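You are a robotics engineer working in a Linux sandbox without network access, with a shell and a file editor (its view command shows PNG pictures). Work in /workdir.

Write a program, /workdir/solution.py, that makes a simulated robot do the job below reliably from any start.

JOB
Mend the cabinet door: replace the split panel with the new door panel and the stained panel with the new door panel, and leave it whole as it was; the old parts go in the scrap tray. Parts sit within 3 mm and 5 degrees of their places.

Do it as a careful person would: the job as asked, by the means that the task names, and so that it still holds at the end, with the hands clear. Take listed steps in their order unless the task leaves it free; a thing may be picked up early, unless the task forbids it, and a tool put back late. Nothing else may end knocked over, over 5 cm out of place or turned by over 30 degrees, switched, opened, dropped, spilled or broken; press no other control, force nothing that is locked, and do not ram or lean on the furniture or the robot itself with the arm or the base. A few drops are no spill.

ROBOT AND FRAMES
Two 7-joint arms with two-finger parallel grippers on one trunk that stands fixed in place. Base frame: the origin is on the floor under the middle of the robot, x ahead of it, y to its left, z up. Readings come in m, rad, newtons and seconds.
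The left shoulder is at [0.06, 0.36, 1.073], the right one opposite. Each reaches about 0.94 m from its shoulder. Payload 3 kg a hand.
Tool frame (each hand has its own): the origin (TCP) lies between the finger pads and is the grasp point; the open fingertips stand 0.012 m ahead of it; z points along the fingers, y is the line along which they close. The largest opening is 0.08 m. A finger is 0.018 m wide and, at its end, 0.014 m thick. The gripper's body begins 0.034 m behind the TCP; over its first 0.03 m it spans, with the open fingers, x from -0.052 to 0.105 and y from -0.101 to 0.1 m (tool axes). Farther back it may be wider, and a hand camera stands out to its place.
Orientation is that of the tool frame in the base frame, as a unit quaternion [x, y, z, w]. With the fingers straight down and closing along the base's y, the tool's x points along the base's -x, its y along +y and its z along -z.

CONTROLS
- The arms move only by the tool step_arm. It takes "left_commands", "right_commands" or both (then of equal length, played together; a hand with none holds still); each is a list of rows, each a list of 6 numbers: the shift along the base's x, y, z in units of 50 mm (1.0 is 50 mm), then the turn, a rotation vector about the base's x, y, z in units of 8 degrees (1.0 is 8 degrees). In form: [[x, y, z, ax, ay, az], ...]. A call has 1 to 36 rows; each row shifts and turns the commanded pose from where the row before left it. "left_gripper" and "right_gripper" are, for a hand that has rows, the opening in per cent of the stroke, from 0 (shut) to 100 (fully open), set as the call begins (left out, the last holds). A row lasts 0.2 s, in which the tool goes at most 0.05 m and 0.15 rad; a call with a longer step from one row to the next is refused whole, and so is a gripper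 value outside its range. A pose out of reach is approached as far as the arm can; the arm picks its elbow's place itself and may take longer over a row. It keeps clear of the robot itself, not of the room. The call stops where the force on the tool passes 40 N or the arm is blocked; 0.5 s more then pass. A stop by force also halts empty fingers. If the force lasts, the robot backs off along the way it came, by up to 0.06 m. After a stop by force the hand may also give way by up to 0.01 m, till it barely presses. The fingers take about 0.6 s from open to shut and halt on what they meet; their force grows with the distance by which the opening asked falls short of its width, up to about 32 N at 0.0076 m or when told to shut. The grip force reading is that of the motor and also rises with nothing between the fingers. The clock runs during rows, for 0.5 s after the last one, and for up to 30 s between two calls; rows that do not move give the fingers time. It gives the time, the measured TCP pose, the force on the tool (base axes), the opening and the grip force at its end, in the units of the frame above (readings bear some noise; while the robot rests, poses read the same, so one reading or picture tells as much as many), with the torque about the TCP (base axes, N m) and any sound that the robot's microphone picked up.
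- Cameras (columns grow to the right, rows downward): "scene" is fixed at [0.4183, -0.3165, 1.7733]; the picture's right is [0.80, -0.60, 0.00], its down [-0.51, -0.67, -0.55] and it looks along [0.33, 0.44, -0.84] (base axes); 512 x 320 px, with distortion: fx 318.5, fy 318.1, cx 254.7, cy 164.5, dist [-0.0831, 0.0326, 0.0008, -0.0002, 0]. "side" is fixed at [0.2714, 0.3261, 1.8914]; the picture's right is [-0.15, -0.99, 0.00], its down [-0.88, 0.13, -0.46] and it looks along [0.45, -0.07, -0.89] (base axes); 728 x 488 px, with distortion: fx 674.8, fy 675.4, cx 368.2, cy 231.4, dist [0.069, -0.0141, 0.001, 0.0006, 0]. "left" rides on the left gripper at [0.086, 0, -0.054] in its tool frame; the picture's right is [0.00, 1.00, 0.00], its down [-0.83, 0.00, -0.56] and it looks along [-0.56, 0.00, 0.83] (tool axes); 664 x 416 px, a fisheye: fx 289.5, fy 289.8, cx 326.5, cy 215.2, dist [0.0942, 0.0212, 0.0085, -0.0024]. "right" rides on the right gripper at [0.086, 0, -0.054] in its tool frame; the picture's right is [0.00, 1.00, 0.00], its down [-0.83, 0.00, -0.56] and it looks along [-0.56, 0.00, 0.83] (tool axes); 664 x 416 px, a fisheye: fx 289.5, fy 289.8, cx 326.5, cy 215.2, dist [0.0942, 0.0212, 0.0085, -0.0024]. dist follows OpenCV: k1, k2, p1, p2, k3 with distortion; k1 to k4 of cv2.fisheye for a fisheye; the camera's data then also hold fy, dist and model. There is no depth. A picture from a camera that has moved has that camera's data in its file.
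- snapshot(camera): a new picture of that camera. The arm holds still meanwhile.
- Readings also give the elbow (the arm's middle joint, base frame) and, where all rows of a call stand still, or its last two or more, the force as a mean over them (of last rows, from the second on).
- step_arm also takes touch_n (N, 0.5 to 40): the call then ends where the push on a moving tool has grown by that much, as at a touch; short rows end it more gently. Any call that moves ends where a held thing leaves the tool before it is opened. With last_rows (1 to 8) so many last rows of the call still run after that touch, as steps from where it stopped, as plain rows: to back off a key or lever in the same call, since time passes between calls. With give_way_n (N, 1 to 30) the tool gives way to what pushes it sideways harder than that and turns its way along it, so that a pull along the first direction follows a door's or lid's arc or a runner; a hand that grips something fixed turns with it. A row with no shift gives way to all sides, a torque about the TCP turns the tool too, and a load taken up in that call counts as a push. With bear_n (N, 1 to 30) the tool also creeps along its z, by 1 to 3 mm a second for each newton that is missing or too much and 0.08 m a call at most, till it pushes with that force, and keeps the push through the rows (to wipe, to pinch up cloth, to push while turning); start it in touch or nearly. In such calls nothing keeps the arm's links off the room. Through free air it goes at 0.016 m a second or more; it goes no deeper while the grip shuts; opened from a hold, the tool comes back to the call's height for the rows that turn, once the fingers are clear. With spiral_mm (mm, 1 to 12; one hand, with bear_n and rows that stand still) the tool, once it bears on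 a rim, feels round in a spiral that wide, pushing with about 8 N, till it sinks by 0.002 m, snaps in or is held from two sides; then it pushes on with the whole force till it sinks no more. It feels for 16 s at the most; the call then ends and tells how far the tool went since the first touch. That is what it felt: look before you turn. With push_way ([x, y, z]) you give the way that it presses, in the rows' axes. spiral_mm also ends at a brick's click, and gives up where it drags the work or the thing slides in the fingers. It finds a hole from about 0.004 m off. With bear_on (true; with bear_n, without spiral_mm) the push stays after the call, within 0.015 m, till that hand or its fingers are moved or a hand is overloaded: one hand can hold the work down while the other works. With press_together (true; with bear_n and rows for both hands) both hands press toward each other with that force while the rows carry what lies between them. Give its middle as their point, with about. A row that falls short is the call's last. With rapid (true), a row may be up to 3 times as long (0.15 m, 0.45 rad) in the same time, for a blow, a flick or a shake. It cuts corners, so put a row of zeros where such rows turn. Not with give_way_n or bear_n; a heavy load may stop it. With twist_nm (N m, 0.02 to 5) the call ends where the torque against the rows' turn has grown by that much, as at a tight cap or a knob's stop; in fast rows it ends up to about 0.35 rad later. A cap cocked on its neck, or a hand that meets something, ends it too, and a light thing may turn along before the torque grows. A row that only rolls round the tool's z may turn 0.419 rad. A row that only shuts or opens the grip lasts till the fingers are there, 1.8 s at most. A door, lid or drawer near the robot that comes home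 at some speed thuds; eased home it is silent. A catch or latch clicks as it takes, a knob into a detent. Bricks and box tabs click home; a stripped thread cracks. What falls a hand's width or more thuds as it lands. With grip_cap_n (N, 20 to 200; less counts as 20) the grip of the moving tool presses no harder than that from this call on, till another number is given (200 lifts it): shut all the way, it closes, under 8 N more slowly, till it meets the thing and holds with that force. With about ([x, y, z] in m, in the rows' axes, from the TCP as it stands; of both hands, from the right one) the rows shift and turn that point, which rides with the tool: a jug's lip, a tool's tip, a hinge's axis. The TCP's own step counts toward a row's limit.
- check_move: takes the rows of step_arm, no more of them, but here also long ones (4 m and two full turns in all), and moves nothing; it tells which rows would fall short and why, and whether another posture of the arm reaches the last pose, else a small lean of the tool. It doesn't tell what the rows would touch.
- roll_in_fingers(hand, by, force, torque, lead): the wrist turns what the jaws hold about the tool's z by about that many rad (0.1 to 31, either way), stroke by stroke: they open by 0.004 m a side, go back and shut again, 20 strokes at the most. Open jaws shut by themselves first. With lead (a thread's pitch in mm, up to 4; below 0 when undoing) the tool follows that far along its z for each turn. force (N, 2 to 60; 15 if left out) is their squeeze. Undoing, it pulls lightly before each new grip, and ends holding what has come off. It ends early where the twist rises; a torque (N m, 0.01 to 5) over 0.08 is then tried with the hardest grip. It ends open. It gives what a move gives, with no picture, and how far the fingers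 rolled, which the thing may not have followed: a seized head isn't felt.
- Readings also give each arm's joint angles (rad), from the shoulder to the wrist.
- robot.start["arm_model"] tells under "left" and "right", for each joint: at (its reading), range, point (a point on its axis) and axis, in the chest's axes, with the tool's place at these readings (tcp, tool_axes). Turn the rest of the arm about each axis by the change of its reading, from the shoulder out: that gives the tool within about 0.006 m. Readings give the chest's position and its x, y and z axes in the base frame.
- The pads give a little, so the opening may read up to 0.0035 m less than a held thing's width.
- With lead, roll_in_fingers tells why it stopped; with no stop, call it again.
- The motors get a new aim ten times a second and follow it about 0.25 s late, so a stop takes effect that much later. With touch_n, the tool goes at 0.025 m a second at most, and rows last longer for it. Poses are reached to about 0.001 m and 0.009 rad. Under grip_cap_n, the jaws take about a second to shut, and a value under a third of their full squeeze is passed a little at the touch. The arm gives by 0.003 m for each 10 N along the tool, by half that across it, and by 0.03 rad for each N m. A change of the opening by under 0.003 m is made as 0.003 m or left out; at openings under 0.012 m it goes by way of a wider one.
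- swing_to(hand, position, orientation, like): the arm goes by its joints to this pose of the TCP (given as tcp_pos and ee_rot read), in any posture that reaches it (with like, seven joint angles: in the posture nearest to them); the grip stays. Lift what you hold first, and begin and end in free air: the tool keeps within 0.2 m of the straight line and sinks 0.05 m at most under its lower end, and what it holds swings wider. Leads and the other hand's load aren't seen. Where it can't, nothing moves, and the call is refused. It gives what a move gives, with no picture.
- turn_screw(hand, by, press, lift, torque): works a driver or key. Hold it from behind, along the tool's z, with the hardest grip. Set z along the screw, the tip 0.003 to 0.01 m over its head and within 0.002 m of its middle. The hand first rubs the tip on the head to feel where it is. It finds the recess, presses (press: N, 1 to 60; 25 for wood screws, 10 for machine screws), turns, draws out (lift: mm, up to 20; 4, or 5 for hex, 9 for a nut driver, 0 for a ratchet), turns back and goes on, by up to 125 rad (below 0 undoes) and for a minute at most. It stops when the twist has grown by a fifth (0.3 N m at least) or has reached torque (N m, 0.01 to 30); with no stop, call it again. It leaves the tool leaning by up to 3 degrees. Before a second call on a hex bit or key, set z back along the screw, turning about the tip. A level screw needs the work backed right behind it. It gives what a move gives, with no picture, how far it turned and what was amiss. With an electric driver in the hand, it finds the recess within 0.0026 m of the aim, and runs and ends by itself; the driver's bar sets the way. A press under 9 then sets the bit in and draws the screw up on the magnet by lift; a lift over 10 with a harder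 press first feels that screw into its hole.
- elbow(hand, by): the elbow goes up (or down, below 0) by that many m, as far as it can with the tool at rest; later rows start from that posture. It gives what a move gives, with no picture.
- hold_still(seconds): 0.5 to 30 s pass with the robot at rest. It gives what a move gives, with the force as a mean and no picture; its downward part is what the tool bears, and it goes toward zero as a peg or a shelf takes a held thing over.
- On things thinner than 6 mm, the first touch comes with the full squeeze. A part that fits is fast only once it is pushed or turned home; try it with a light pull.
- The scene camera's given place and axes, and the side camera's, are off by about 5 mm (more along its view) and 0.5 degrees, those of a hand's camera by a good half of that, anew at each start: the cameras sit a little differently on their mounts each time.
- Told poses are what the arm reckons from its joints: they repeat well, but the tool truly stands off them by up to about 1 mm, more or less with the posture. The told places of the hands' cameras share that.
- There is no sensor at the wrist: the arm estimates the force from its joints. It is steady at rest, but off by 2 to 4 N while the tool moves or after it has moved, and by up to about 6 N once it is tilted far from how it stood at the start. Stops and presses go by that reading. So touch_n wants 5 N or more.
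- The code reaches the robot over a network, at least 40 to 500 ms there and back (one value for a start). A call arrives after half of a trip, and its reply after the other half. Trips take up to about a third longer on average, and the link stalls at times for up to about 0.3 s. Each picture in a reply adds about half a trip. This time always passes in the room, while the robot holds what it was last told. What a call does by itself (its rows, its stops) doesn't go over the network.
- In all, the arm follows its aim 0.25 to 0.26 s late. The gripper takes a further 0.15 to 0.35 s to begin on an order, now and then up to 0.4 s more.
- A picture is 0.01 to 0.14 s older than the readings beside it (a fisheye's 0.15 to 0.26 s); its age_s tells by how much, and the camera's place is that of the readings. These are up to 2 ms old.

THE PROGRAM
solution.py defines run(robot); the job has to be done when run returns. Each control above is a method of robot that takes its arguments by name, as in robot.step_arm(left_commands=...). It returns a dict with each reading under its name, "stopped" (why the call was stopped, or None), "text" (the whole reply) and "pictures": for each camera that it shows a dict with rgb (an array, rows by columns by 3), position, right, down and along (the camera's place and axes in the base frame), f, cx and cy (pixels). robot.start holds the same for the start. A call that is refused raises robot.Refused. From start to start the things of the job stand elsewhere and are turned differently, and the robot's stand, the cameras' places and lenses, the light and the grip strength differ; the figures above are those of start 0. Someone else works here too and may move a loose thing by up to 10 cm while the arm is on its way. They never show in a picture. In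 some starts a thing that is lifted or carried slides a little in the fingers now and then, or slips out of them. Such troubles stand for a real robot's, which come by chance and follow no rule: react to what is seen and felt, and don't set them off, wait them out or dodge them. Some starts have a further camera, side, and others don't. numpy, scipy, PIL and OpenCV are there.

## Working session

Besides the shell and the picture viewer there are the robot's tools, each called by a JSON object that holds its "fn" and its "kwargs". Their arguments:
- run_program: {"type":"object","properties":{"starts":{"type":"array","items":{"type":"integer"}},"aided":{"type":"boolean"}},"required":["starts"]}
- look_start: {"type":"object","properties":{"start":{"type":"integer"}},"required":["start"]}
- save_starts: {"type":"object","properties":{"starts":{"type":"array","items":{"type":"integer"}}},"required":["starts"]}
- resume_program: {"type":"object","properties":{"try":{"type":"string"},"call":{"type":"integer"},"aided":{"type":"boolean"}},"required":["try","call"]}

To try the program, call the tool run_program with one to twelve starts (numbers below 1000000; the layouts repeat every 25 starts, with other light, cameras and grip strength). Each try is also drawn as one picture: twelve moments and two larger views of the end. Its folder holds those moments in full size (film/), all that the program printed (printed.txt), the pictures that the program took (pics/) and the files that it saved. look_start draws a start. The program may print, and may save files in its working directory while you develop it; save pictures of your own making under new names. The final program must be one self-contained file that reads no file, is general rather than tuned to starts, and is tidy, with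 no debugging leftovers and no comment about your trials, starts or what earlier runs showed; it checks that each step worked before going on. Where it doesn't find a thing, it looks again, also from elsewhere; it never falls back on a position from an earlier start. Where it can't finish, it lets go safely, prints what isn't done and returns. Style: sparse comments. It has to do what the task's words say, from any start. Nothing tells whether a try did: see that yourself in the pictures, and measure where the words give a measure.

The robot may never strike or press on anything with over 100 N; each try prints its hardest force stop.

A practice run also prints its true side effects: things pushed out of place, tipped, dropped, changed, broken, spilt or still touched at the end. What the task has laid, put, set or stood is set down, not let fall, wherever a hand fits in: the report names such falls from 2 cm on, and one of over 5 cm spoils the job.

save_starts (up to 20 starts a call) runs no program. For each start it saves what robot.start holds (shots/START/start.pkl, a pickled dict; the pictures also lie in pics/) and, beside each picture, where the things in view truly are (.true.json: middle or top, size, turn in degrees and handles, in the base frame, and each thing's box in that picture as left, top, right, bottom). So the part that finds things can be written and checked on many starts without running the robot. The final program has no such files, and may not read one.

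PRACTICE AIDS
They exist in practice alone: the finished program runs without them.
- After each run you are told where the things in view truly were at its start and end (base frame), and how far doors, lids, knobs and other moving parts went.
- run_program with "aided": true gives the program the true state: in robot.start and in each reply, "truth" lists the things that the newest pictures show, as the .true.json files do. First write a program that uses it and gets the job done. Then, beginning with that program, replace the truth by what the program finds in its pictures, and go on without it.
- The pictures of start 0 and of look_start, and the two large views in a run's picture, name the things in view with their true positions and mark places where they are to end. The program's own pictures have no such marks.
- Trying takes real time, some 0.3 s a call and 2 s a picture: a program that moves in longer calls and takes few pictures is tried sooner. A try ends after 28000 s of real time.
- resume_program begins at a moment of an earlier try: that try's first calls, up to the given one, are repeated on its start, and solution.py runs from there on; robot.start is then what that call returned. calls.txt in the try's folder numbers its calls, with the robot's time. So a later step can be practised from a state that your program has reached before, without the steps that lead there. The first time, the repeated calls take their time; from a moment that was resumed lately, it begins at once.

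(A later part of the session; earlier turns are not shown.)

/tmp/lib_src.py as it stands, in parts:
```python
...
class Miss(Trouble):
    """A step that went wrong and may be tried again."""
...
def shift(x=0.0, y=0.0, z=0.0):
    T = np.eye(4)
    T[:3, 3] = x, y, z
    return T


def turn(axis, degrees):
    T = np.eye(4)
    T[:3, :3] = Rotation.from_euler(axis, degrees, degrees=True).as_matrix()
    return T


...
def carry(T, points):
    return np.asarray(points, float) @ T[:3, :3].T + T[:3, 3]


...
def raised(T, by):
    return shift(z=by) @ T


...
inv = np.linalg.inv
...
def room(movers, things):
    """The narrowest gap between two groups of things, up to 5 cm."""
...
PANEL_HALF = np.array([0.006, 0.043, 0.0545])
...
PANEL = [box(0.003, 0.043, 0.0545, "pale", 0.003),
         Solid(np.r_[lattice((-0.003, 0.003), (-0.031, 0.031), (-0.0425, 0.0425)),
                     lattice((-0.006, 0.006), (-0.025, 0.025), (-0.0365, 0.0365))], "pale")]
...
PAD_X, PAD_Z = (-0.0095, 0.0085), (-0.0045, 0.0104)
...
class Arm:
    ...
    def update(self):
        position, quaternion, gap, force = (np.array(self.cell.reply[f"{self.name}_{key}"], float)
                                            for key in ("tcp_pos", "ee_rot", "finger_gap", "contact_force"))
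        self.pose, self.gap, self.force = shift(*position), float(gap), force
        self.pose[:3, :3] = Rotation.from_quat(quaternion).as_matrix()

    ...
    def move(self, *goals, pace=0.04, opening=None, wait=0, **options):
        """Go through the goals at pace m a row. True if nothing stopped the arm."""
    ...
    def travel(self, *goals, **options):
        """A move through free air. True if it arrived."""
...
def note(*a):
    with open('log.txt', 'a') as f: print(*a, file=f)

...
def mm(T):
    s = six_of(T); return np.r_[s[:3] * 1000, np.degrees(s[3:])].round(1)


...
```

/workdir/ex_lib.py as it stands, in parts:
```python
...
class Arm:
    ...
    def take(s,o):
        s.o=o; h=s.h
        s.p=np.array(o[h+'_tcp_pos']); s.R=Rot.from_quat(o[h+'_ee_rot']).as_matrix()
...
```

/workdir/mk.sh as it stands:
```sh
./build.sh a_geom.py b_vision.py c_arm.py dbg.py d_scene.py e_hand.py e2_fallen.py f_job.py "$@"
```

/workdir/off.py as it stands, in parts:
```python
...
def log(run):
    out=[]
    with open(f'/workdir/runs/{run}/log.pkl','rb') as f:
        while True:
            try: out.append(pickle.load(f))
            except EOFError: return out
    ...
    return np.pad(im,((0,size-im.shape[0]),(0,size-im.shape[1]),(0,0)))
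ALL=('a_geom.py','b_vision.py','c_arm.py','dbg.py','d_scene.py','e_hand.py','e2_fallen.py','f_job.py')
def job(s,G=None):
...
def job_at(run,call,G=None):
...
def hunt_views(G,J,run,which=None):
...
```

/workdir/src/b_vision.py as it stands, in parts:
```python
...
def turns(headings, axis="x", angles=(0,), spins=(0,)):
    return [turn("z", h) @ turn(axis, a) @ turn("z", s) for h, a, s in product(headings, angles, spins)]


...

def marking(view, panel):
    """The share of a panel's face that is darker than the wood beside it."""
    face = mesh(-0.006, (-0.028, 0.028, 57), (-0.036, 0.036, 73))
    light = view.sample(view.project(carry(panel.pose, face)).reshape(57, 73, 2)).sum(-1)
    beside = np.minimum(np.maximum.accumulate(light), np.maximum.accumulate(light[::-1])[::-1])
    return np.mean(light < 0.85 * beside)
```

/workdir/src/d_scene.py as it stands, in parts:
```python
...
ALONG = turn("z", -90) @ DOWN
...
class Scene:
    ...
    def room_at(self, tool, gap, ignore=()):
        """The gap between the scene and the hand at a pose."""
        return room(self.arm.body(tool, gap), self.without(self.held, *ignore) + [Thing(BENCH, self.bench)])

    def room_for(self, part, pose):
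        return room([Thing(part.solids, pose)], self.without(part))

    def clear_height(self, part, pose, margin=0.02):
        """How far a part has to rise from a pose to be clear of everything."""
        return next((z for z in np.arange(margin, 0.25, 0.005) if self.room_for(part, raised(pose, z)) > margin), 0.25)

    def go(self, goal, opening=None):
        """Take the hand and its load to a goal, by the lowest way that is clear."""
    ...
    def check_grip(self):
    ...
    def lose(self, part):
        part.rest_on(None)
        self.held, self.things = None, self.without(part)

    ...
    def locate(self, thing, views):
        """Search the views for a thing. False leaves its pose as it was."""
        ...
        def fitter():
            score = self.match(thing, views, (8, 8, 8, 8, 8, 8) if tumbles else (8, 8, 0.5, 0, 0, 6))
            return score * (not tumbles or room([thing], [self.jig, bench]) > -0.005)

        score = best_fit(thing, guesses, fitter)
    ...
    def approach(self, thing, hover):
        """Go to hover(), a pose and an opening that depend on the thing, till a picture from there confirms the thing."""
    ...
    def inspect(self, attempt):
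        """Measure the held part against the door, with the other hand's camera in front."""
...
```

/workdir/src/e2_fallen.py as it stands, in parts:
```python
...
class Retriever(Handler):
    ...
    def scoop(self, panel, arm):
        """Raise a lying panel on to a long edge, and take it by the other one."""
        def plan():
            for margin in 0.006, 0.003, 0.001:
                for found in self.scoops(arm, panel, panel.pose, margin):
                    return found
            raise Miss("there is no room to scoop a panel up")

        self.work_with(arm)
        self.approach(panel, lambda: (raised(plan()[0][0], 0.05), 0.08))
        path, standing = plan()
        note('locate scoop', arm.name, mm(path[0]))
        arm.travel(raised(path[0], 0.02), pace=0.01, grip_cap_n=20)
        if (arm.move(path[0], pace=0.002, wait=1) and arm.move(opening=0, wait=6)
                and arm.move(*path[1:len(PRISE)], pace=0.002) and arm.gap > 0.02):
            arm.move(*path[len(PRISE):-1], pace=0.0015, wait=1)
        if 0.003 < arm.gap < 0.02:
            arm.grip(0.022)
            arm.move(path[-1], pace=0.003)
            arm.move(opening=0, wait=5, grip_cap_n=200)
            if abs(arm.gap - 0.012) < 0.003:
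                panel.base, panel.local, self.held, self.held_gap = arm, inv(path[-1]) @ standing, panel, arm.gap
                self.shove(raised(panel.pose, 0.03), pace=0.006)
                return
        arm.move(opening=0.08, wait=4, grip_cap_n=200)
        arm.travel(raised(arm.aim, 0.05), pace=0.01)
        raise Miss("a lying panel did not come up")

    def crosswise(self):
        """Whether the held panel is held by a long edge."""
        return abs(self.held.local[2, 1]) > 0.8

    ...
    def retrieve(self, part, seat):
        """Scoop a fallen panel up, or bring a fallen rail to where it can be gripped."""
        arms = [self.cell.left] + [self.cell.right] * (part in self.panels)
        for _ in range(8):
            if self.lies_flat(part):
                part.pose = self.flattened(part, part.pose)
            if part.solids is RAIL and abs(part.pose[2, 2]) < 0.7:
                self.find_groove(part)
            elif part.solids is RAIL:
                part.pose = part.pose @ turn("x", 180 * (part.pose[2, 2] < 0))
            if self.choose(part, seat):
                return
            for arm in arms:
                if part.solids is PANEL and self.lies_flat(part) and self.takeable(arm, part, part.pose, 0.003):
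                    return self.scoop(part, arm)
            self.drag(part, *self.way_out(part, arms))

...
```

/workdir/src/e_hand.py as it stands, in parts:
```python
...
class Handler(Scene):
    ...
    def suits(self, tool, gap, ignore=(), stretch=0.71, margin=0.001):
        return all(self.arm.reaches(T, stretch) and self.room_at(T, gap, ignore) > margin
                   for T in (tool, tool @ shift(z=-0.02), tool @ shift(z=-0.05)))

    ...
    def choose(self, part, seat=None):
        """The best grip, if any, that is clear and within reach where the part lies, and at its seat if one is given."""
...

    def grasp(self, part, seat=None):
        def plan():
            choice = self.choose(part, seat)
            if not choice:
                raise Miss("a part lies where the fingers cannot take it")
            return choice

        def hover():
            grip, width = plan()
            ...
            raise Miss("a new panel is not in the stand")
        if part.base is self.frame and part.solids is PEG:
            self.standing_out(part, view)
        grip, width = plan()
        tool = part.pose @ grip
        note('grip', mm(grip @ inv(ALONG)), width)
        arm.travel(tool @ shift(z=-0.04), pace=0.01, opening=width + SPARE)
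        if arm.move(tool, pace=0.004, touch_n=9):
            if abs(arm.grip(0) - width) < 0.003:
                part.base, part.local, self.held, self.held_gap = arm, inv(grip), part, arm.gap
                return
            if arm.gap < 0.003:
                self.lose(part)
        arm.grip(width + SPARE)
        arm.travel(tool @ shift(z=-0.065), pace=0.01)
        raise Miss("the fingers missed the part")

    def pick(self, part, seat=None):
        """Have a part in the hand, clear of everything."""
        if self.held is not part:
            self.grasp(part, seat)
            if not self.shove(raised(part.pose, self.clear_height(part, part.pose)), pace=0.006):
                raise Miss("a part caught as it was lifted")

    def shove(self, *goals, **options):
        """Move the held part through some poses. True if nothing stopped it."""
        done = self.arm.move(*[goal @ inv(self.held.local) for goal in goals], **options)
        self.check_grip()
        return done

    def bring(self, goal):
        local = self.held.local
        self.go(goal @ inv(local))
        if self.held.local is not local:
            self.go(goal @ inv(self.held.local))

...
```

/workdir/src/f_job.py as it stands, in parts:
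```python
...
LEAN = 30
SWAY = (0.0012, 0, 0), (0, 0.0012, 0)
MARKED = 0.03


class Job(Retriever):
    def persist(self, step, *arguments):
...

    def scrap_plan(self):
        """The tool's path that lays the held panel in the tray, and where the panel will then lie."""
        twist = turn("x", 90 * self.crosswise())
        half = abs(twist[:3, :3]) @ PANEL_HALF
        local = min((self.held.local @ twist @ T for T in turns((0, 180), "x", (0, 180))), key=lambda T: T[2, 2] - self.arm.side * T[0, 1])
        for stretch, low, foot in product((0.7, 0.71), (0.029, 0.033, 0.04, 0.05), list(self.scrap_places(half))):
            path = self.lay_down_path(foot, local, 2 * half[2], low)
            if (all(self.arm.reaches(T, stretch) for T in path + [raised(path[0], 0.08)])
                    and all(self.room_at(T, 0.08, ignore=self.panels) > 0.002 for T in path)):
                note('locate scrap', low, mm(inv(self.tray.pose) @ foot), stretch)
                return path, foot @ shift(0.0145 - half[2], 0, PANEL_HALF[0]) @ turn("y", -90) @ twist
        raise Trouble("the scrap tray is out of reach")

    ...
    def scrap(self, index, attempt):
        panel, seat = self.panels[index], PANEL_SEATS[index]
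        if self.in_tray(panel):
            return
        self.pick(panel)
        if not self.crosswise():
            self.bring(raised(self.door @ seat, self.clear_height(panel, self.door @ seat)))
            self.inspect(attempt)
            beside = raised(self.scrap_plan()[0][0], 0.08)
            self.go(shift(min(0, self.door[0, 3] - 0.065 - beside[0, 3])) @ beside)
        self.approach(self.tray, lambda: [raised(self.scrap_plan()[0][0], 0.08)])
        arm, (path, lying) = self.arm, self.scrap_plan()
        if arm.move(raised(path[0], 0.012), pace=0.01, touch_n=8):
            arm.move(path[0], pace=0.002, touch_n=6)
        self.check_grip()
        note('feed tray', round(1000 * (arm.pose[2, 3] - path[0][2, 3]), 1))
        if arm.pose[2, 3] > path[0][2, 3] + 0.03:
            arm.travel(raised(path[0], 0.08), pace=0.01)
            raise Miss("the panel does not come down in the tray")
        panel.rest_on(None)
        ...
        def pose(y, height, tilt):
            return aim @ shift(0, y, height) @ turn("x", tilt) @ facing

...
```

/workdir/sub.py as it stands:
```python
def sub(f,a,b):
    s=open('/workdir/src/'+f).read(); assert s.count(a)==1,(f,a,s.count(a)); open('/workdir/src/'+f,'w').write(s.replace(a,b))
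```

```bash
cd /workdir && python3 - <<'EOF'
from sub import sub
sub('f_job.py','''    def scrap_plan(self):
        """The tool's path that lays the held panel in the tray, and where the panel will then lie."""
        twist = turn("x", 90 * self.crosswise())
        half = abs(twist[:3, :3]) @ PANEL_HALF
        local = min((self.held.local @ twist @ T for T in turns((0, 180), "x", (0, 180))), key=lambda T: T[2, 2] - self.arm.side * T[0, 1])
''','''    def hanging_panel(self):
        """The held panel's pose in the hand and its half sizes, with its z towards the edge that is held; and that twist."""
        twist = turn("x", 90 * self.crosswise())
        twins = [self.held.local @ twist @ T for T in turns((0, 180), "x", (0, 180))]
        return min(twins, key=lambda T: T[2, 2] - self.arm.side * T[0, 1]), abs(twist[:3, :3]) @ PANEL_HALF, twist

    def carry_low(self):
        """Carry the held panel along the door's front, just above the bench and leaning over the rail."""
        def lane(y, lift=0.0):
            local, half, _ = self.hanging_panel()
            return self.bench @ shift(-0.078, y, 0.028 + lift) @ turn("y", -LEAN) @ shift(z=half[2]) @ inv(local)

        panel, first = self.held, np.clip(carry(inv(self.bench), self.held.pose[:3, 3])[1], -0.13, 0.1)
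        self.approach(self.rail, lambda: [lane(first, 0.05)])
        path = [lane(y) for y in np.linspace(first, -0.13, 9)]
        if all(self.suits(T, self.arm.gap, margin=0.004) and self.room_for(panel, T @ panel.local) > 0.004 for T in path):
            note('lane')
            self.arm.travel(path[0], path[-1], pace=0.03)
            self.check_grip()
        self.go(lane(-0.25, 0.04))

    def scrap_plan(self):
        """The tool's path that lays the held panel in the tray, and where the panel will then lie."""
        local, half, twist = self.hanging_panel()
''')
sub('f_job.py','''        self.pick(panel)
        if not self.crosswise():
            self.bring(raised(self.door @ seat, self.clear_height(panel, self.door @ seat)))
            self.inspect(attempt)
            beside = raised(self.scrap_plan()[0][0], 0.08)
            self.go(shift(min(0, self.door[0, 3] - 0.065 - beside[0, 3])) @ beside)
        self.approach(self.tray, lambda: [raised(self.scrap_plan()[0][0], 0.08)])
''','''        self.pick(panel)
        if np.linalg.norm((panel.pose - self.door @ seat)[:2, 3]) < 0.02:
            self.inspect(attempt)
            self.go(shift(-0.07, 0, self.door[2, 3] + 0.072 - self.arm.aim[2, 3]) @ self.arm.aim)
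        if carry(inv(self.bench), panel.pose[:3, 3])[1] > -0.18:
            self.carry_low()
        self.approach(self.tray, lambda: [raised(self.scrap_plan()[0][0], 0.065)])
''')
sub('e2_fallen.py','''    def crosswise(self):''','''    def hooks(self, panel):
        """The ways to tip a leaning panel up on its foot with one finger: the tool poses, and the grip that ends them."""
        for twist, yaw, offset in product(turns([0], "x", (0, 90)), (0, 180), (0, 0.015, -0.015)):
            top = (abs(twist[:3, :3]) @ PANEL_HALF)[2]
            twin = max((twist @ T for T in turns((0, 180), "x", (0, 180))), key=lambda T: (panel.pose @ T)[2, [0, 2]].sum())
            foot, grip = panel.pose @ twin @ shift(z=-top), turn("z", yaw) @ shift(0, offset, top - 0.025) @ ALONG
            rise = np.degrees(np.arctan2(foot[2, 0], foot[2, 2])) - 27
            last = foot @ turn("y", rise) @ shift(z=top) @ grip
            ledge = carry(last, [0, 0.02 * np.sign(-grip[0, 1]), PAD_Z[0]])
            path = [shift(*carry(foot @ turn("y", angle), [-0.003, grip[1, 3], 2 * top - 0.007]) - ledge) @ last
                    for angle in np.linspace(-4.5, rise, 5)]
            if 5 < rise < 52 and abs(foot[2, 1]) < 0.3 and self.suits(path[0], 0.04, stretch=0.7) and self.suits(last, 0.04, [panel]):
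                yield path + [path[-1] @ shift(z=0.0135), last], twin @ grip

    def hook(self, panel):
        def plan():
            for found in self.hooks(panel):
                return found
            raise Miss("there is no room to tip a panel up")

        arm = self.arm
        self.approach(panel, lambda: (plan()[0][0] @ shift(z=-0.06), 0.04))
        path, grip = plan()
        note('locate hook', mm(path[0]))
        arm.travel(path[0] @ shift(z=-0.035), pace=0.01)
        if arm.move(*path[:-1], pace=0.003, touch_n=10):
            arm.move(path[-1], pace=0.005, opening=0, wait=4)
            if self.take(panel, grip, 0.012):
                self.shove(raised(panel.pose, 0.03), pace=0.006)
                return
        arm.grip(0.04)
        arm.travel(arm.aim @ shift(z=-0.06), pace=0.01)
        raise Miss("a leaning panel did not come up")

    def crosswise(self):''')
sub('e2_fallen.py','''            if abs(arm.gap - 0.012) < 0.003:
                panel.base, panel.local, self.held, self.held_gap = arm, inv(path[-1]) @ standing, panel, arm.gap
''','''            if self.take(panel, inv(standing) @ path[-1], 0.012):
''')
sub('e2_fallen.py','''            if self.choose(part, seat):
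                return
''','''            if part.solids is PANEL and any(self.hooks(part)):
                return self.hook(part)
            if self.choose(part, seat):
                return
''')
sub('e_hand.py','''            if abs(arm.grip(0) - width) < 0.003:
                part.base, part.local, self.held, self.held_gap = arm, inv(grip), part, arm.gap
                return
''','''            arm.grip(0)
            if self.take(part, grip, width):
                return
''')
sub('e_hand.py','''    def grasp(self, part, seat=None):''','''    def take(self, part, grip, width):
        """Count a part as held if the shut fingers stand as far apart as it is wide."""
        if abs(self.arm.gap - width) < 0.003:
            part.base, part.local, self.held, self.held_gap = self.arm, inv(grip), part, self.arm.gap
        return self.held is part

    def grasp(self, part, seat=None):''')
EOF
cat > /tmp/t31.py <<'EOF'
import sys,time; sys.path.insert(0,'/workdir')
from off import *
G,J=job_at('030_start37',68); globals().update({k:v for k,v in G.items() if not k.startswith('__')})
p=J.held; J.lose(p); V=hunt_views(G,J,'047_start37')
p.pose=shift(.6132,.3819,.7748)@turn('y',-48.7); J.things.append(p)
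for path,grip in J.hooks(p): print([mm(T)[:3].tolist() for T in path], mm(grip), J.room_at(path[0],.04))
print([round(marking(v,p),3) for v in V])
for s in (0,1,2,3,4,5,6,7):
    r='046_start%d'%s; L=log(r)
    G,J=job_at(r,62,G); p=J.panels[0]; J.lose(p); V=hunt_views(G,J,r)[:3]
    J.locate(p,V); J.things.append(p); print(s,[round(marking(v,p),3) for v in V], len(list(J.hooks(p))))
EOF
python3 /tmp/t31.py 2>&1 | grep -v "^replay"
```

```text
[[590.5, 381.9, 802.6], [597.8, 381.9, 811.7], [606.0, 381.9, 820.0], [615.1, 381.9, 827.2], [625.0, 381.9, 833.4], [631.2, 381.9, 821.4], [616.0, 381.9, 813.7]] [  0.    0.   29.5 127.3 127.3  -0. ] 0.001986364075711896
[[590.5, 396.9, 802.6], [597.8, 396.9, 811.7], [606.0, 396.9, 820.0], [615.1, 396.9, 827.2], [625.0, 396.9, 833.4], [631.2, 396.9, 821.4], [616.0, 396.9, 813.7]] [  0.   15.   29.5 127.3 127.3  -0. ] 0.001986364075711896
[[590.5, 366.9, 802.6], [597.8, 366.9, 811.7], [606.0, 366.9, 820.0], [615.1, 366.9, 827.2], [625.0, 366.9, 833.4], [631.2, 366.9, 821.4], [616.0, 366.9, 813.7]] [  0.  -15.   29.5 127.3 127.3  -0. ] 0.002041635818958727
[[590.5, 381.9, 802.6], [597.8, 381.9, 811.7], [606.0, 381.9, 820.0], [615.1, 381.9, 827.2], [625.0, 381.9, 833.4], [631.2, 381.9, 821.4], [616.0, 381.9, 813.7]] [   0.     0.    29.5 -127.3  127.3    0. ] 0.001986364075711896
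[[590.5, 366.9, 802.6], [597.8, 366.9, 811.7], [606.0, 366.9, 820.0], [615.1, 366.9, 827.2], [625.0, 366.9, 833.4], [631.2, 366.9, 821.4], [616.0, 366.9, 813.7]] [  -0.   -15.    29.5 -127.3  127.3    0. ] 0.0020347537201589397
[[590.5, 396.9, 802.6], [597.8, 396.9, 811.7], [606.0, 396.9, 820.0], [615.1, 396.9, 827.2], [625.0, 396.9, 833.4], [631.2, 396.9, 821.4], [616.0, 396.9, 813.7]] [   0.    15.    29.5 -127.3  127.3    0. ] 0.001986364075711896
[np.float64(0.077), np.float64(0.111), np.float64(0.084)]
locate pale 3 0.89 [ 893.7   75.2  745.3  120.1    8.3 -126.6]
0 [np.float64(0.094), np.float64(0.095), np.float64(0.085)] 0
locate pale 3 0.68 [ 732.7 -155.7  744.3   13.3   89.2  -13.7]
1 [np.float64(0.033), np.float64(0.05), np.float64(0.02)] 0
locate pale 3 0.87 [745.1  -9.9 765.3 -23.1  70.6  31.4]
2 [np.float64(0.081), np.float64(0.083), np.float64(0.087)] 0
locate pale 3 0.93 [908.  184.4 746.3  20.1  91.1 -22.7]
3 [np.float64(0.082), np.float64(0.077), np.float64(0.084)] 0
locate pale 3 0.88 [710.4 341.2 838.9  -0.1  -0.2  -0.1]
4 [np.float64(0.078), np.float64(0.086), np.float64(0.087)] 0
locate pale 3 0.89 [626.7 151.7 762.5 -82.4  43.4  45.1]
5 [np.float64(0.076), np.float64(0.071), np.float64(0.081)] 0
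locate pale 3 0.95 [604.9 200.2 748.5 -66.   70.7  50.2]
6 [np.float64(0.075), np.float64(0.084), np.float64(0.075)] 0
locate pale 3 0.88 [644.  344.8 762.5  71.1  57.2 -29.6]
7 [np.float64(0.08), np.float64(0.084), np.float64(0.086)] 0
```

```bash
cd /workdir && python3 - <<'EOF'
from sub import sub
sub('e2_fallen.py','''        for twist, yaw, offset in product(turns([0], "x", (0, 90)), (0, 180), (0, 0.015, -0.015)):''','''        for under, twist, yaw, offset in product((6.5, 4.5), turns([0], "x", (0, 90)), (0, 180), (0, 0.015, -0.015)):''')
sub('e2_fallen.py','''np.linspace(-4.5, rise, 5)''','''np.linspace(-under, rise, 5)''')
sub('d_scene.py','''            return score * (not tumbles or room([thing], [self.jig, bench]) > -0.005)
''','''            if thing in self.panels and max(marking(view, thing) for view in views) < 2 * MARKED:
                return 0
            return score * (not tumbles or room([thing], [self.jig, bench]) > -0.005)
''')
sub('f_job.py','''MARKED = 0.03
''','')
sub('b_vision.py','''def marking(view, panel):''','''MARKED = 0.03


def marking(view, panel):''')
EOF
cat > src/z_cfg.py <<'EOF'

DROP_SEED, DROP_STOP = 0, True
DROP_WHAT = [("scrap the split panel", 0.17, 0.95)]
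EOF
./mk.sh z_cfg.py z_drop.py
cat > dr.sh <<'EOF'
#!/bin/bash
for r in "$@"; do r=$(basename $r); echo "== $r $(head -c 150 runs/$r/printed.txt)"; grep -h "^DROP\|^locate\|^MISS\|^lane\|passed its limit\|^match tray.*\[" runs/$r/log.txt | grep -v "locate t\|locate scrap" | sed 's/  */ /g' | cut -c1-110 | head -${N:-14}; done
EOF
chmod +x dr.sh
```

```text
(no output)
```

{"fn": "run_program", "kwargs": {"starts": [0,1,2,3,4,5,6,7], "aided": true}}

```text
start 0: the program ran to its end; ended at 229 s after 106 calls; force stops 0; side effects: none; picture: runs/048_start0/film.png
truly, at the start (base frame, m): door rail middle [0.71, 0.29, 0.911], turned -90.0 degrees; door panel middle [0.708, 0.621, 0.802], turned -108.0 degrees; door panel middle [0.765, 0.603, 0.802], turned -108.0 degrees; door panel middle [0.71, 0.189, 0.841], turned -90.0 degrees; walnut peg middle [0.7, 0.449, 0.911], turned -90.0 degrees; walnut peg middle [0.7, 0.131, 0.911], turned -90.0 degrees; split panel middle [0.71, 0.391, 0.841], turned -90.0 degrees; stained panel middle [0.71, 0.29, 0.841], turned -90.0 degrees; scrap tray inside top [0.727, -0.075, 0.746], turned -102.0 degrees; panelled door frame middle [0.71, 0.29, 0.842], turned -90.0 degrees; panel stand middle [0.737, 0.612, 0.764], turned -108.0 degrees
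truly, at the end (base frame, m): door rail middle [0.577, 0.29, 0.761], turned -86.0 degrees; door panel middle [0.708, 0.621, 0.802], turned -108.0 degrees; door panel middle [0.765, 0.603, 0.802], turned -108.0 degrees; door panel middle [0.71, 0.189, 0.841], turned -90.0 degrees; walnut peg middle [0.615, 0.356, 0.747], turned 6.0 degrees; walnut peg middle [0.633, 0.167, 0.747], turned -90.0 degrees; split panel middle [0.765, -0.027, 0.752], turned -102.0 degrees; stained panel middle [0.71, 0.29, 0.841], turned -90.0 degrees; scrap tray inside top [0.727, -0.075, 0.746], turned -102.0 degrees; scrap tray middle [0.727, -0.075, 0.757], turned -102.0 degrees; panelled door frame middle [0.71, 0.29, 0.842], turned -90.0 degrees; leaflet middle [1.065, -0.01, 0.873], turned -78.0 degrees

start 1: the program ran to its end; ended at 170 s after 77 calls; force stops 0; side effects: none; picture: runs/048_start1/film.png
truly, at the start (base frame, m): door rail middle [0.71, 0.29, 0.911], turned -90.0 degrees; door panel middle [0.723, 0.619, 0.802], turned -105.0 degrees; door panel middle [0.781, 0.603, 0.802], turned -105.0 degrees; door panel middle [0.71, 0.189, 0.841], turned -90.0 degrees; walnut peg middle [0.7, 0.449, 0.911], turned -90.0 degrees; walnut peg middle [0.7, 0.131, 0.911], turned -90.0 degrees; split panel middle [0.71, 0.391, 0.841], turned -90.0 degrees; stained panel middle [0.71, 0.29, 0.841], turned -90.0 degrees; scrap tray inside top [0.72, -0.099, 0.746], turned -108.0 degrees; scrap tray middle [0.72, -0.099, 0.757], turned -108.0 degrees
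truly, at the end (base frame, m): door rail middle [0.586, 0.289, 0.761], turned -90.0 degrees; door panel middle [0.723, 0.619, 0.802], turned -105.0 degrees; door panel middle [0.781, 0.603, 0.802], turned -105.0 degrees; door panel middle [0.71, 0.188, 0.841], turned -90.0 degrees; walnut peg middle [0.629, 0.412, 0.747], turned -90.0 degrees; walnut peg middle [0.631, 0.171, 0.747], turned -91.0 degrees; split panel middle [0.637, 0.271, 0.771], turned 171.0 degrees; stained panel middle [0.71, 0.289, 0.841], turned -90.0 degrees; scrap tray inside top [0.72, -0.099, 0.746], turned -108.0 degrees; panelled door frame middle [0.71, 0.289, 0.842], turned -90.0 degrees; panel stand middle [0.752, 0.611, 0.764], turned -105.0 degrees
Not done: scrap the split panel, because a fallen part is out of reach.

start 2: the program ran to its end; ended at 211 s after 90 calls; force stops 0; side effects: none; picture: runs/048_start2/film.png
truly, at the start (base frame, m): door rail middle [0.71, 0.29, 0.911], turned -90.0 degrees; door panel middle [0.688, 0.573, 0.802], turned -105.0 degrees; door panel middle [0.746, 0.557, 0.802], turned -105.0 degrees; door panel middle [0.71, 0.189, 0.841], turned -90.0 degrees; walnut peg middle [0.7, 0.449, 0.911], turned -90.0 degrees; walnut peg middle [0.7, 0.131, 0.911], turned -90.0 degrees; split panel middle [0.71, 0.391, 0.841], turned -90.0 degrees; stained panel middle [0.71, 0.29, 0.841], turned -90.0 degrees; scrap tray inside top [0.702, -0.037, 0.746], turned -107.0 degrees; scrap tray middle [0.702, -0.037, 0.757], turned -107.0 degrees; panelled door frame middle [0.71, 0.29, 0.842], turned -90.0 degrees; leaflet middle [0.958, -0.017, 0.873], turned -90.0 degrees
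truly, at the end (base frame, m): door rail middle [0.587, 0.292, 0.761], turned -90.0 degrees; door panel middle [0.688, 0.573, 0.802], turned -105.0 degrees; door panel middle [0.746, 0.557, 0.802], turned -105.0 degrees; door panel middle [0.71, 0.189, 0.841], turned -90.0 degrees; walnut peg middle [0.63, 0.407, 0.747], turned -90.0 degrees; walnut peg middle [0.63, 0.168, 0.747], turned -90.0 degrees; split panel middle [0.72, -0.003, 0.752], turned 85.0 degrees; stained panel middle [0.71, 0.29, 0.841], turned -90.0 degrees; scrap tray inside top [0.704, -0.037, 0.746], turned -107.0 degrees; panelled door frame middle [0.71, 0.29, 0.842], turned -90.0 degrees; scrap tray middle [0.704, -0.037, 0.757], turned -107.0 degrees; leaflet middle [0.958, -0.017, 0.873], turned -90.0 degrees

start 3: the program ran to its end; ended at 208 s after 113 calls; force stops 0; side effects: none; picture: runs/048_start3/film.png
truly, at the start (base frame, m): door rail middle [0.71, 0.29, 0.911], turned -90.0 degrees; door panel middle [0.685, 0.587, 0.802], turned -69.0 degrees; door panel middle [0.741, 0.609, 0.802], turned -69.0 degrees; door panel middle [0.71, 0.189, 0.841], turned -90.0 degrees; walnut peg middle [0.7, 0.449, 0.911], turned -90.0 degrees; walnut peg middle [0.7, 0.131, 0.911], turned -90.0 degrees; split panel middle [0.71, 0.391, 0.841], turned -90.0 degrees; stained panel middle [0.71, 0.29, 0.841], turned -90.0 degrees; scrap tray inside top [0.712, -0.067, 0.746], turned -117.0 degrees; scrap tray middle [0.712, -0.067, 0.757], turned -117.0 degrees; panelled door frame middle [0.71, 0.29, 0.842], turned -90.0 degrees
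truly, at the end (base frame, m): door rail middle [0.587, 0.29, 0.761], turned -90.0 degrees; door panel middle [0.685, 0.587, 0.802], turned -69.0 degrees; door panel middle [0.741, 0.609, 0.802], turned -69.0 degrees; door panel middle [0.71, 0.189, 0.841], turned -90.0 degrees; walnut peg middle [0.631, 0.413, 0.747], turned -91.0 degrees; walnut peg middle [0.629, 0.173, 0.747], turned -90.0 degrees; split panel middle [0.726, -0.019, 0.752], turned 60.0 degrees; stained panel middle [0.71, 0.29, 0.841], turned -90.0 degrees; scrap tray inside top [0.711, -0.067, 0.746], turned -117.0 degrees; scrap tray middle [0.711, -0.067, 0.757], turned -117.0 degrees; panelled door frame middle [0.71, 0.29, 0.842], turned -90.0 degrees
Stopped because the arm did not get where it was sent. Not done: scrap the split panel.

start 4: the program ran to its end; ended at 356 s after 118 calls; force stops 0; side effects: door split was dropped, not set down; picture: runs/048_start4/film.png
truly, at the start (base frame, m): door rail middle [0.71, 0.24, 0.911], turned -90.0 degrees; door panel middle [0.631, 0.537, 0.802], turned -119.0 degrees; door panel middle [0.684, 0.509, 0.802], turned -119.0 degrees; door panel middle [0.71, 0.139, 0.841], turned -90.0 degrees; walnut peg middle [0.7, 0.399, 0.911], turned -90.0 degrees; walnut peg middle [0.7, 0.081, 0.911], turned -90.0 degrees; split panel middle [0.71, 0.341, 0.841], turned -90.0 degrees; stained panel middle [0.71, 0.24, 0.841], turned -90.0 degrees; scrap tray inside top [0.745, -0.09, 0.746], turned -82.0 degrees
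truly, at the end (base frame, m): door rail middle [0.58, 0.24, 0.761], turned -87.0 degrees; door panel middle [0.631, 0.537, 0.802], turned -119.0 degrees; door panel middle [0.684, 0.509, 0.802], turned -119.0 degrees; door panel middle [0.71, 0.139, 0.841], turned -90.0 degrees; walnut peg middle [0.591, 0.343, 0.747], turned 180.0 degrees; walnut peg middle [0.631, 0.123, 0.747], turned -90.0 degrees; split panel middle [0.644, 0.354, 0.774], turned -90.0 degrees; stained panel middle [0.71, 0.24, 0.841], turned -90.0 degrees; scrap tray inside top [0.745, -0.09, 0.746], turned -82.0 degrees; panelled door frame middle [0.71, 0.24, 0.842], turned -90.0 degrees; panel stand middle [0.657, 0.523, 0.764], turned -119.0 degrees
Not done: scrap the split panel, because a fallen part is out of reach.

start 5: the program ran to its end; ended at 175 s after 75 calls; force stops 0; side effects: door split was dropped, not set down; picture: runs/048_start5/film.png
truly, at the start (base frame, m): door rail middle [0.71, 0.29, 0.911], turned -90.0 degrees; door panel middle [0.639, 0.554, 0.802], turned -78.0 degrees; door panel middle [0.698, 0.566, 0.802], turned -78.0 degrees; door panel middle [0.71, 0.189, 0.841], turned -90.0 degrees; walnut peg middle [0.7, 0.449, 0.911], turned -90.0 degrees; walnut peg middle [0.7, 0.131, 0.911], turned -90.0 degrees; split panel middle [0.71, 0.391, 0.841], turned -90.0 degrees; stained panel middle [0.71, 0.29, 0.841], turned -90.0 degrees; scrap tray inside top [0.789, -0.047, 0.746], turned -75.0 degrees; panel stand middle [0.668, 0.56, 0.764], turned -78.0 degrees; panelled door frame middle [0.71, 0.29, 0.842], turned -90.0 degrees
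truly, at the end (base frame, m): door rail middle [0.586, 0.29, 0.761], turned -89.0 degrees; door panel middle [0.639, 0.554, 0.802], turned -78.0 degrees; door panel middle [0.698, 0.566, 0.802], turned -78.0 degrees; door panel middle [0.71, 0.189, 0.841], turned -90.0 degrees; walnut peg middle [0.619, 0.151, 0.747], turned 48.0 degrees; walnut peg middle [0.616, 0.13, 0.747], turned 75.0 degrees; split panel middle [0.619, 0.429, 0.769], turned -180.0 degrees; stained panel middle [0.71, 0.29, 0.841], turned -90.0 degrees; scrap tray inside top [0.789, -0.047, 0.746], turned -75.0 degrees; panelled door frame middle [0.71, 0.29, 0.842], turned -90.0 degrees; panel stand middle [0.668, 0.56, 0.764], turned -78.0 degrees
Not done: scrap the split panel, because a fallen part is out of reach.

start 6: the program ran to its end; ended at 199 s after 94 calls; force stops 0; side effects: none; picture: runs/048_start6/film.png
truly, at the start (base frame, m): door rail middle [0.71, 0.29, 0.911], turned -90.0 degrees; door panel middle [0.646, 0.574, 0.802], turned -61.0 degrees; door panel middle [0.698, 0.603, 0.802], turned -61.0 degrees; door panel middle [0.71, 0.189, 0.841], turned -90.0 degrees; walnut peg middle [0.7, 0.449, 0.911], turned -90.0 degrees; walnut peg middle [0.7, 0.131, 0.911], turned -90.0 degrees; split panel middle [0.71, 0.391, 0.841], turned -90.0 degrees; stained panel middle [0.71, 0.29, 0.841], turned -90.0 degrees; scrap tray inside top [0.692, -0.076, 0.746], turned -73.0 degrees; panel stand middle [0.672, 0.588, 0.764], turned -61.0 degrees; panelled door frame middle [0.71, 0.29, 0.842], turned -90.0 degrees
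truly, at the end (base frame, m): door rail middle [0.587, 0.291, 0.761], turned -90.0 degrees; door panel middle [0.646, 0.574, 0.802], turned -61.0 degrees; door panel middle [0.698, 0.603, 0.802], turned -61.0 degrees; door panel middle [0.71, 0.189, 0.841], turned -90.0 degrees; walnut peg middle [0.631, 0.408, 0.747], turned -17.0 degrees; walnut peg middle [0.631, 0.168, 0.747], turned -90.0 degrees; split panel middle [0.675, -0.028, 0.752], turned 106.0 degrees; stained panel middle [0.71, 0.29, 0.841], turned -90.0 degrees; scrap tray inside top [0.699, -0.075, 0.746], turned -74.0 degrees; panelled door frame middle [0.71, 0.29, 0.842], turned -90.0 degrees; scrap tray middle [0.699, -0.075, 0.757], turned -74.0 degrees; leaflet middle [0.951, -0.02, 0.873], turned -83.0 degrees

start 7: the program ran to its end; ended at 261 s after 91 calls; force stops 0; side effects: door split was dropped, not set down; picture: runs/048_start7/film.png
truly, at the start (base frame, m): door rail middle [0.71, 0.29, 0.911], turned -90.0 degrees; door panel middle [0.648, 0.61, 0.802], turned -71.0 degrees; door panel middle [0.705, 0.629, 0.802], turned -71.0 degrees; door panel middle [0.71, 0.189, 0.841], turned -90.0 degrees; walnut peg middle [0.7, 0.449, 0.911], turned -90.0 degrees; walnut peg middle [0.7, 0.131, 0.911], turned -90.0 degrees; split panel middle [0.71, 0.391, 0.841], turned -90.0 degrees; stained panel middle [0.71, 0.29, 0.841], turned -90.0 degrees; scrap tray inside top [0.723, -0.094, 0.746], turned -103.0 degrees; scrap tray middle [0.723, -0.094, 0.757], turned -103.0 degrees; panelled door frame middle [0.71, 0.29, 0.842], turned -90.0 degrees
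truly, at the end (base frame, m): door rail middle [0.575, 0.289, 0.761], turned -85.0 degrees; door panel middle [0.648, 0.61, 0.802], turned -71.0 degrees; door panel middle [0.705, 0.629, 0.802], turned -71.0 degrees; door panel middle [0.71, 0.189, 0.841], turned -90.0 degrees; walnut peg middle [0.627, 0.45, 0.747], turned -8.0 degrees; walnut peg middle [0.629, 0.073, 0.747], turned 98.0 degrees; split panel middle [0.636, 0.366, 0.772], turned -91.0 degrees; stained panel middle [0.71, 0.29, 0.841], turned -90.0 degrees; scrap tray inside top [0.723, -0.094, 0.746], turned -103.0 degrees; panelled door frame middle [0.71, 0.29, 0.842], turned -90.0 degrees; scrap tray middle [0.723, -0.094, 0.757], turned -103.0 degrees
Not done: scrap the split panel, because a fallen part is out of reach.
```

```bash
cd /workdir && ./dr.sh runs/048_*
```

```text
== 048_start0 
DROP scrap the split panel [0.6394, 0.3714, 0.9134] 0.0
MISS scrap a part slipped out of the fingers
locate pale 3 0.97 [ 597. 377.4 777.6 75.8 30.2 -144.6]
locate hook [573.7 364.5 795. 97.9 137.8 43.3]
MISS scrap a leaning panel did not come up
locate hook [574. 364.4 795.1 98.1 137.7 43.3]
lane
match tray 0.74 [-1.4 5.2 -6.4 3.6 -4.6 -5.5]
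== 048_start1 Not done: scrap the split panel, because a fallen part is out of reach.
DROP scrap the split panel [0.5907, 0.4087, 0.8869] 0.0
MISS scrap a part slipped out of the fingers
locate pale 3 0.91 [638.1 268.8 768.9 -53.3 88.2 76.3]
== 048_start2 
lane
DROP scrap the split panel [0.5911, 0.2932, 0.836] 0.0053
match tray 0.4 [ 0.4 -10.7 6.8 12.4 3.6 1.5]
locate pale 3 0.84 [720.6 -2.7 752.3 4.5 93.6 -3.1]
== 048_start3 Stopped because the arm did not get where it was sent. Not done: scrap the split panel.
lane
DROP scrap the split panel [0.5907, 0.2147, 0.8385] 0.0054
MISS scrap the arm did not get where it was sent
MISS scrap the arm did not get where it was sent
MISS scrap the arm did not get where it was sent
MISS scrap the arm did not get where it was sent
MISS scrap the arm did not get where it was sent
MISS scrap the arm did not get where it was sent
MISS scrap the arm did not get where it was sent
MISS scrap the arm did not get where it was sent
== 048_start4 Not done: scrap the split panel, because a fallen part is out of reach.
DROP scrap the split panel [0.639, 0.3232, 1.0476] 0.0
MISS scrap a part slipped out of the fingers
locate pale 3 0.86 [646. 361.1 772.9 161.8 3. -77.3]
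locate drag left 33 2 [ 18. 0. -13.7 49.6 0. -173. ] [646. 361.1 739. 0. 0. 1.8] [646. 346.1 739. 0. 0. 1.8]
locate pale 3 0.85 [ 645.6 358.9 772.8 -161.8 -1. 78.7]
locate drag left 33 3 [ -0. 0. -10.5 -0. -0. -180. ] [645.6 358.9 739. 0. 0. 0.2] [630.6 328.9 739. 0. 0. 0.2]
locate pale 3 0.8 [643.9 354.5 772.1 161.1 0.8 -80.3]
locate drag left 32 1 [ -0. 0. -10.5 0. 0. 0. ] [643.9 354.5 739. 0. 0. 0.3] [643.9 354.5 739. 0. 0. 0.3]
locate pale 3 0.82 [ 643.9 354.4 771.9 -161. -1. 80.2]
== 048_start5 Not done: scrap the split panel, because a fallen part is out of reach.
DROP scrap the split panel [0.6396, 0.3721, 0.914] 0.0
MISS scrap a part slipped out of the fingers
locate pale 3 0.85 [619.2 429. 766.7 -46.2 96.9 97.6]
== 048_start6 
lane
DROP scrap the split panel [0.5915, 0.3986, 0.8369] 0.0052
MISS scrap the panel does not come down in the tray
match tray 0.38 [-0.7 4.1 23.4 -1.6 1.1 -0.1]
locate pale 3 0.91 [676.6 -25.7 749.6 -13.5 91.1 10.5]
== 048_start7 Not done: scrap the split panel, because a fallen part is out of reach.
DROP scrap the split panel [0.6393, 0.3715, 0.9136] 0.0
MISS scrap a part slipped out of the fingers
locate pale 3 0.86 [ 634.5 429.7 768.6 -156.7 0.2 86.6]
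locate drag left 26 22 [ -0. 0. -10.5 0. 0. 0. ] [634.5 429.7 739.5 0. 0. -1. ] [619.5 114.7 739.5 0. 0. 14. ]
locate pale 3 0.94 [ 634.9 366.8 772.2 -122. -21.1 101.1]
```

```bash
cd /workdir; wc -l src/*.py; cat mk.sh clean.sh; cat src/z_cfg.py src/z_drop.py; ls runs | tail -20
```

```text
  241 src/a_geom.py
  293 src/b_vision.py
  122 src/c_arm.py
  296 src/d_scene.py
   30 src/dbg.py
  256 src/e2_fallen.py
  185 src/e_hand.py
  328 src/f_job.py
   15 src/t_survey.py
    3 src/z_cfg.py
   17 src/z_dev.py
   40 src/z_drop.py
 1826 total
./build.sh a_geom.py b_vision.py c_arm.py dbg.py d_scene.py e_hand.py e2_fallen.py f_job.py "$@"
#!/bin/bash
# final build: no dbg, no notes
cd /workdir/src; cat a_geom.py b_vision.py c_arm.py d_scene.py e_hand.py e2_fallen.py f_job.py | grep -v '^\s*note(' > ../solution.py; python3 -m py_compile ../solution.py; grep -n 'note(\|mm(' ../solution.py; wc -l ../solution.py

DROP_SEED, DROP_STOP = 0, True
DROP_WHAT = [("scrap the split panel", 0.17, 0.95)]


# ---- development only: let a part fall somewhere on its way, and end after that step
class _Done(BaseException): pass
def run(robot):
    J = Job(robot)
    rng = np.random.default_rng(int(np.asarray(robot.start['pictures']['left']['rgb'], int).sum()) % 100000 + DROP_SEED)
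    what = DROP_WHAT[rng.integers(len(DROP_WHAT))]
    name, lo, hi = what
    S = dict(left=rng.uniform(lo, hi), done=False, step=None)
    call = Cell.call
    def dropping(self, control, **a):
        rows = a.get('left_commands')
        if S['done'] or rows is None or not J.held or S['step'] != name: return call(self, control, **a)
        d = np.cumsum(np.linalg.norm(np.array(rows)[:, :3], axis=1) * 0.05)
        if d[-1] < S['left']:
            S['left'] -= d[-1]; return call(self, control, **a)
        k = int(np.searchsorted(d, S['left'])); S['done'] = True
        if k: call(self, control, left_commands=rows[:k])
        rest = (rows[k:k + 3] + [[0] * 6] * 3)[:4]
        r = call(self, control, left_commands=rest, left_gripper=(J.held_gap + 0.008) / 0.08 * 100)
        r = call(self, control, left_commands=[[0] * 6] * 4, left_gripper=0)
        note('DROP', name, r['left_tcp_pos'], r['left_finger_gap'])
        r['stopped'] = 'lost'
        return r
    Cell.call = dropping
    steps = J.steps
    def wrapped():
        out = []
        for n, f, *a in steps():
            if S['step'] is None and DROP_STOP and out and out[-1][0] == name: break
            out.append((n, f, *a))
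        names = {(f.__name__, *map(id, a)): n for n, f, *a in out}
        persist = J.persist
        def p(f, *a):
            S['step'] = names.get((f.__name__, *map(id, a))); return persist(f, *a)
        J.persist = p
        return out
    J.steps = wrapped
    J.mend()
043_start37
044_start37
045_start37
046_start0
046_start1
046_start2
046_start3
046_start4
046_start5
046_start6
046_start7
047_start37
048_start0
048_start1
048_start2
048_start3
048_start4
048_start5
048_start6
048_start7
```

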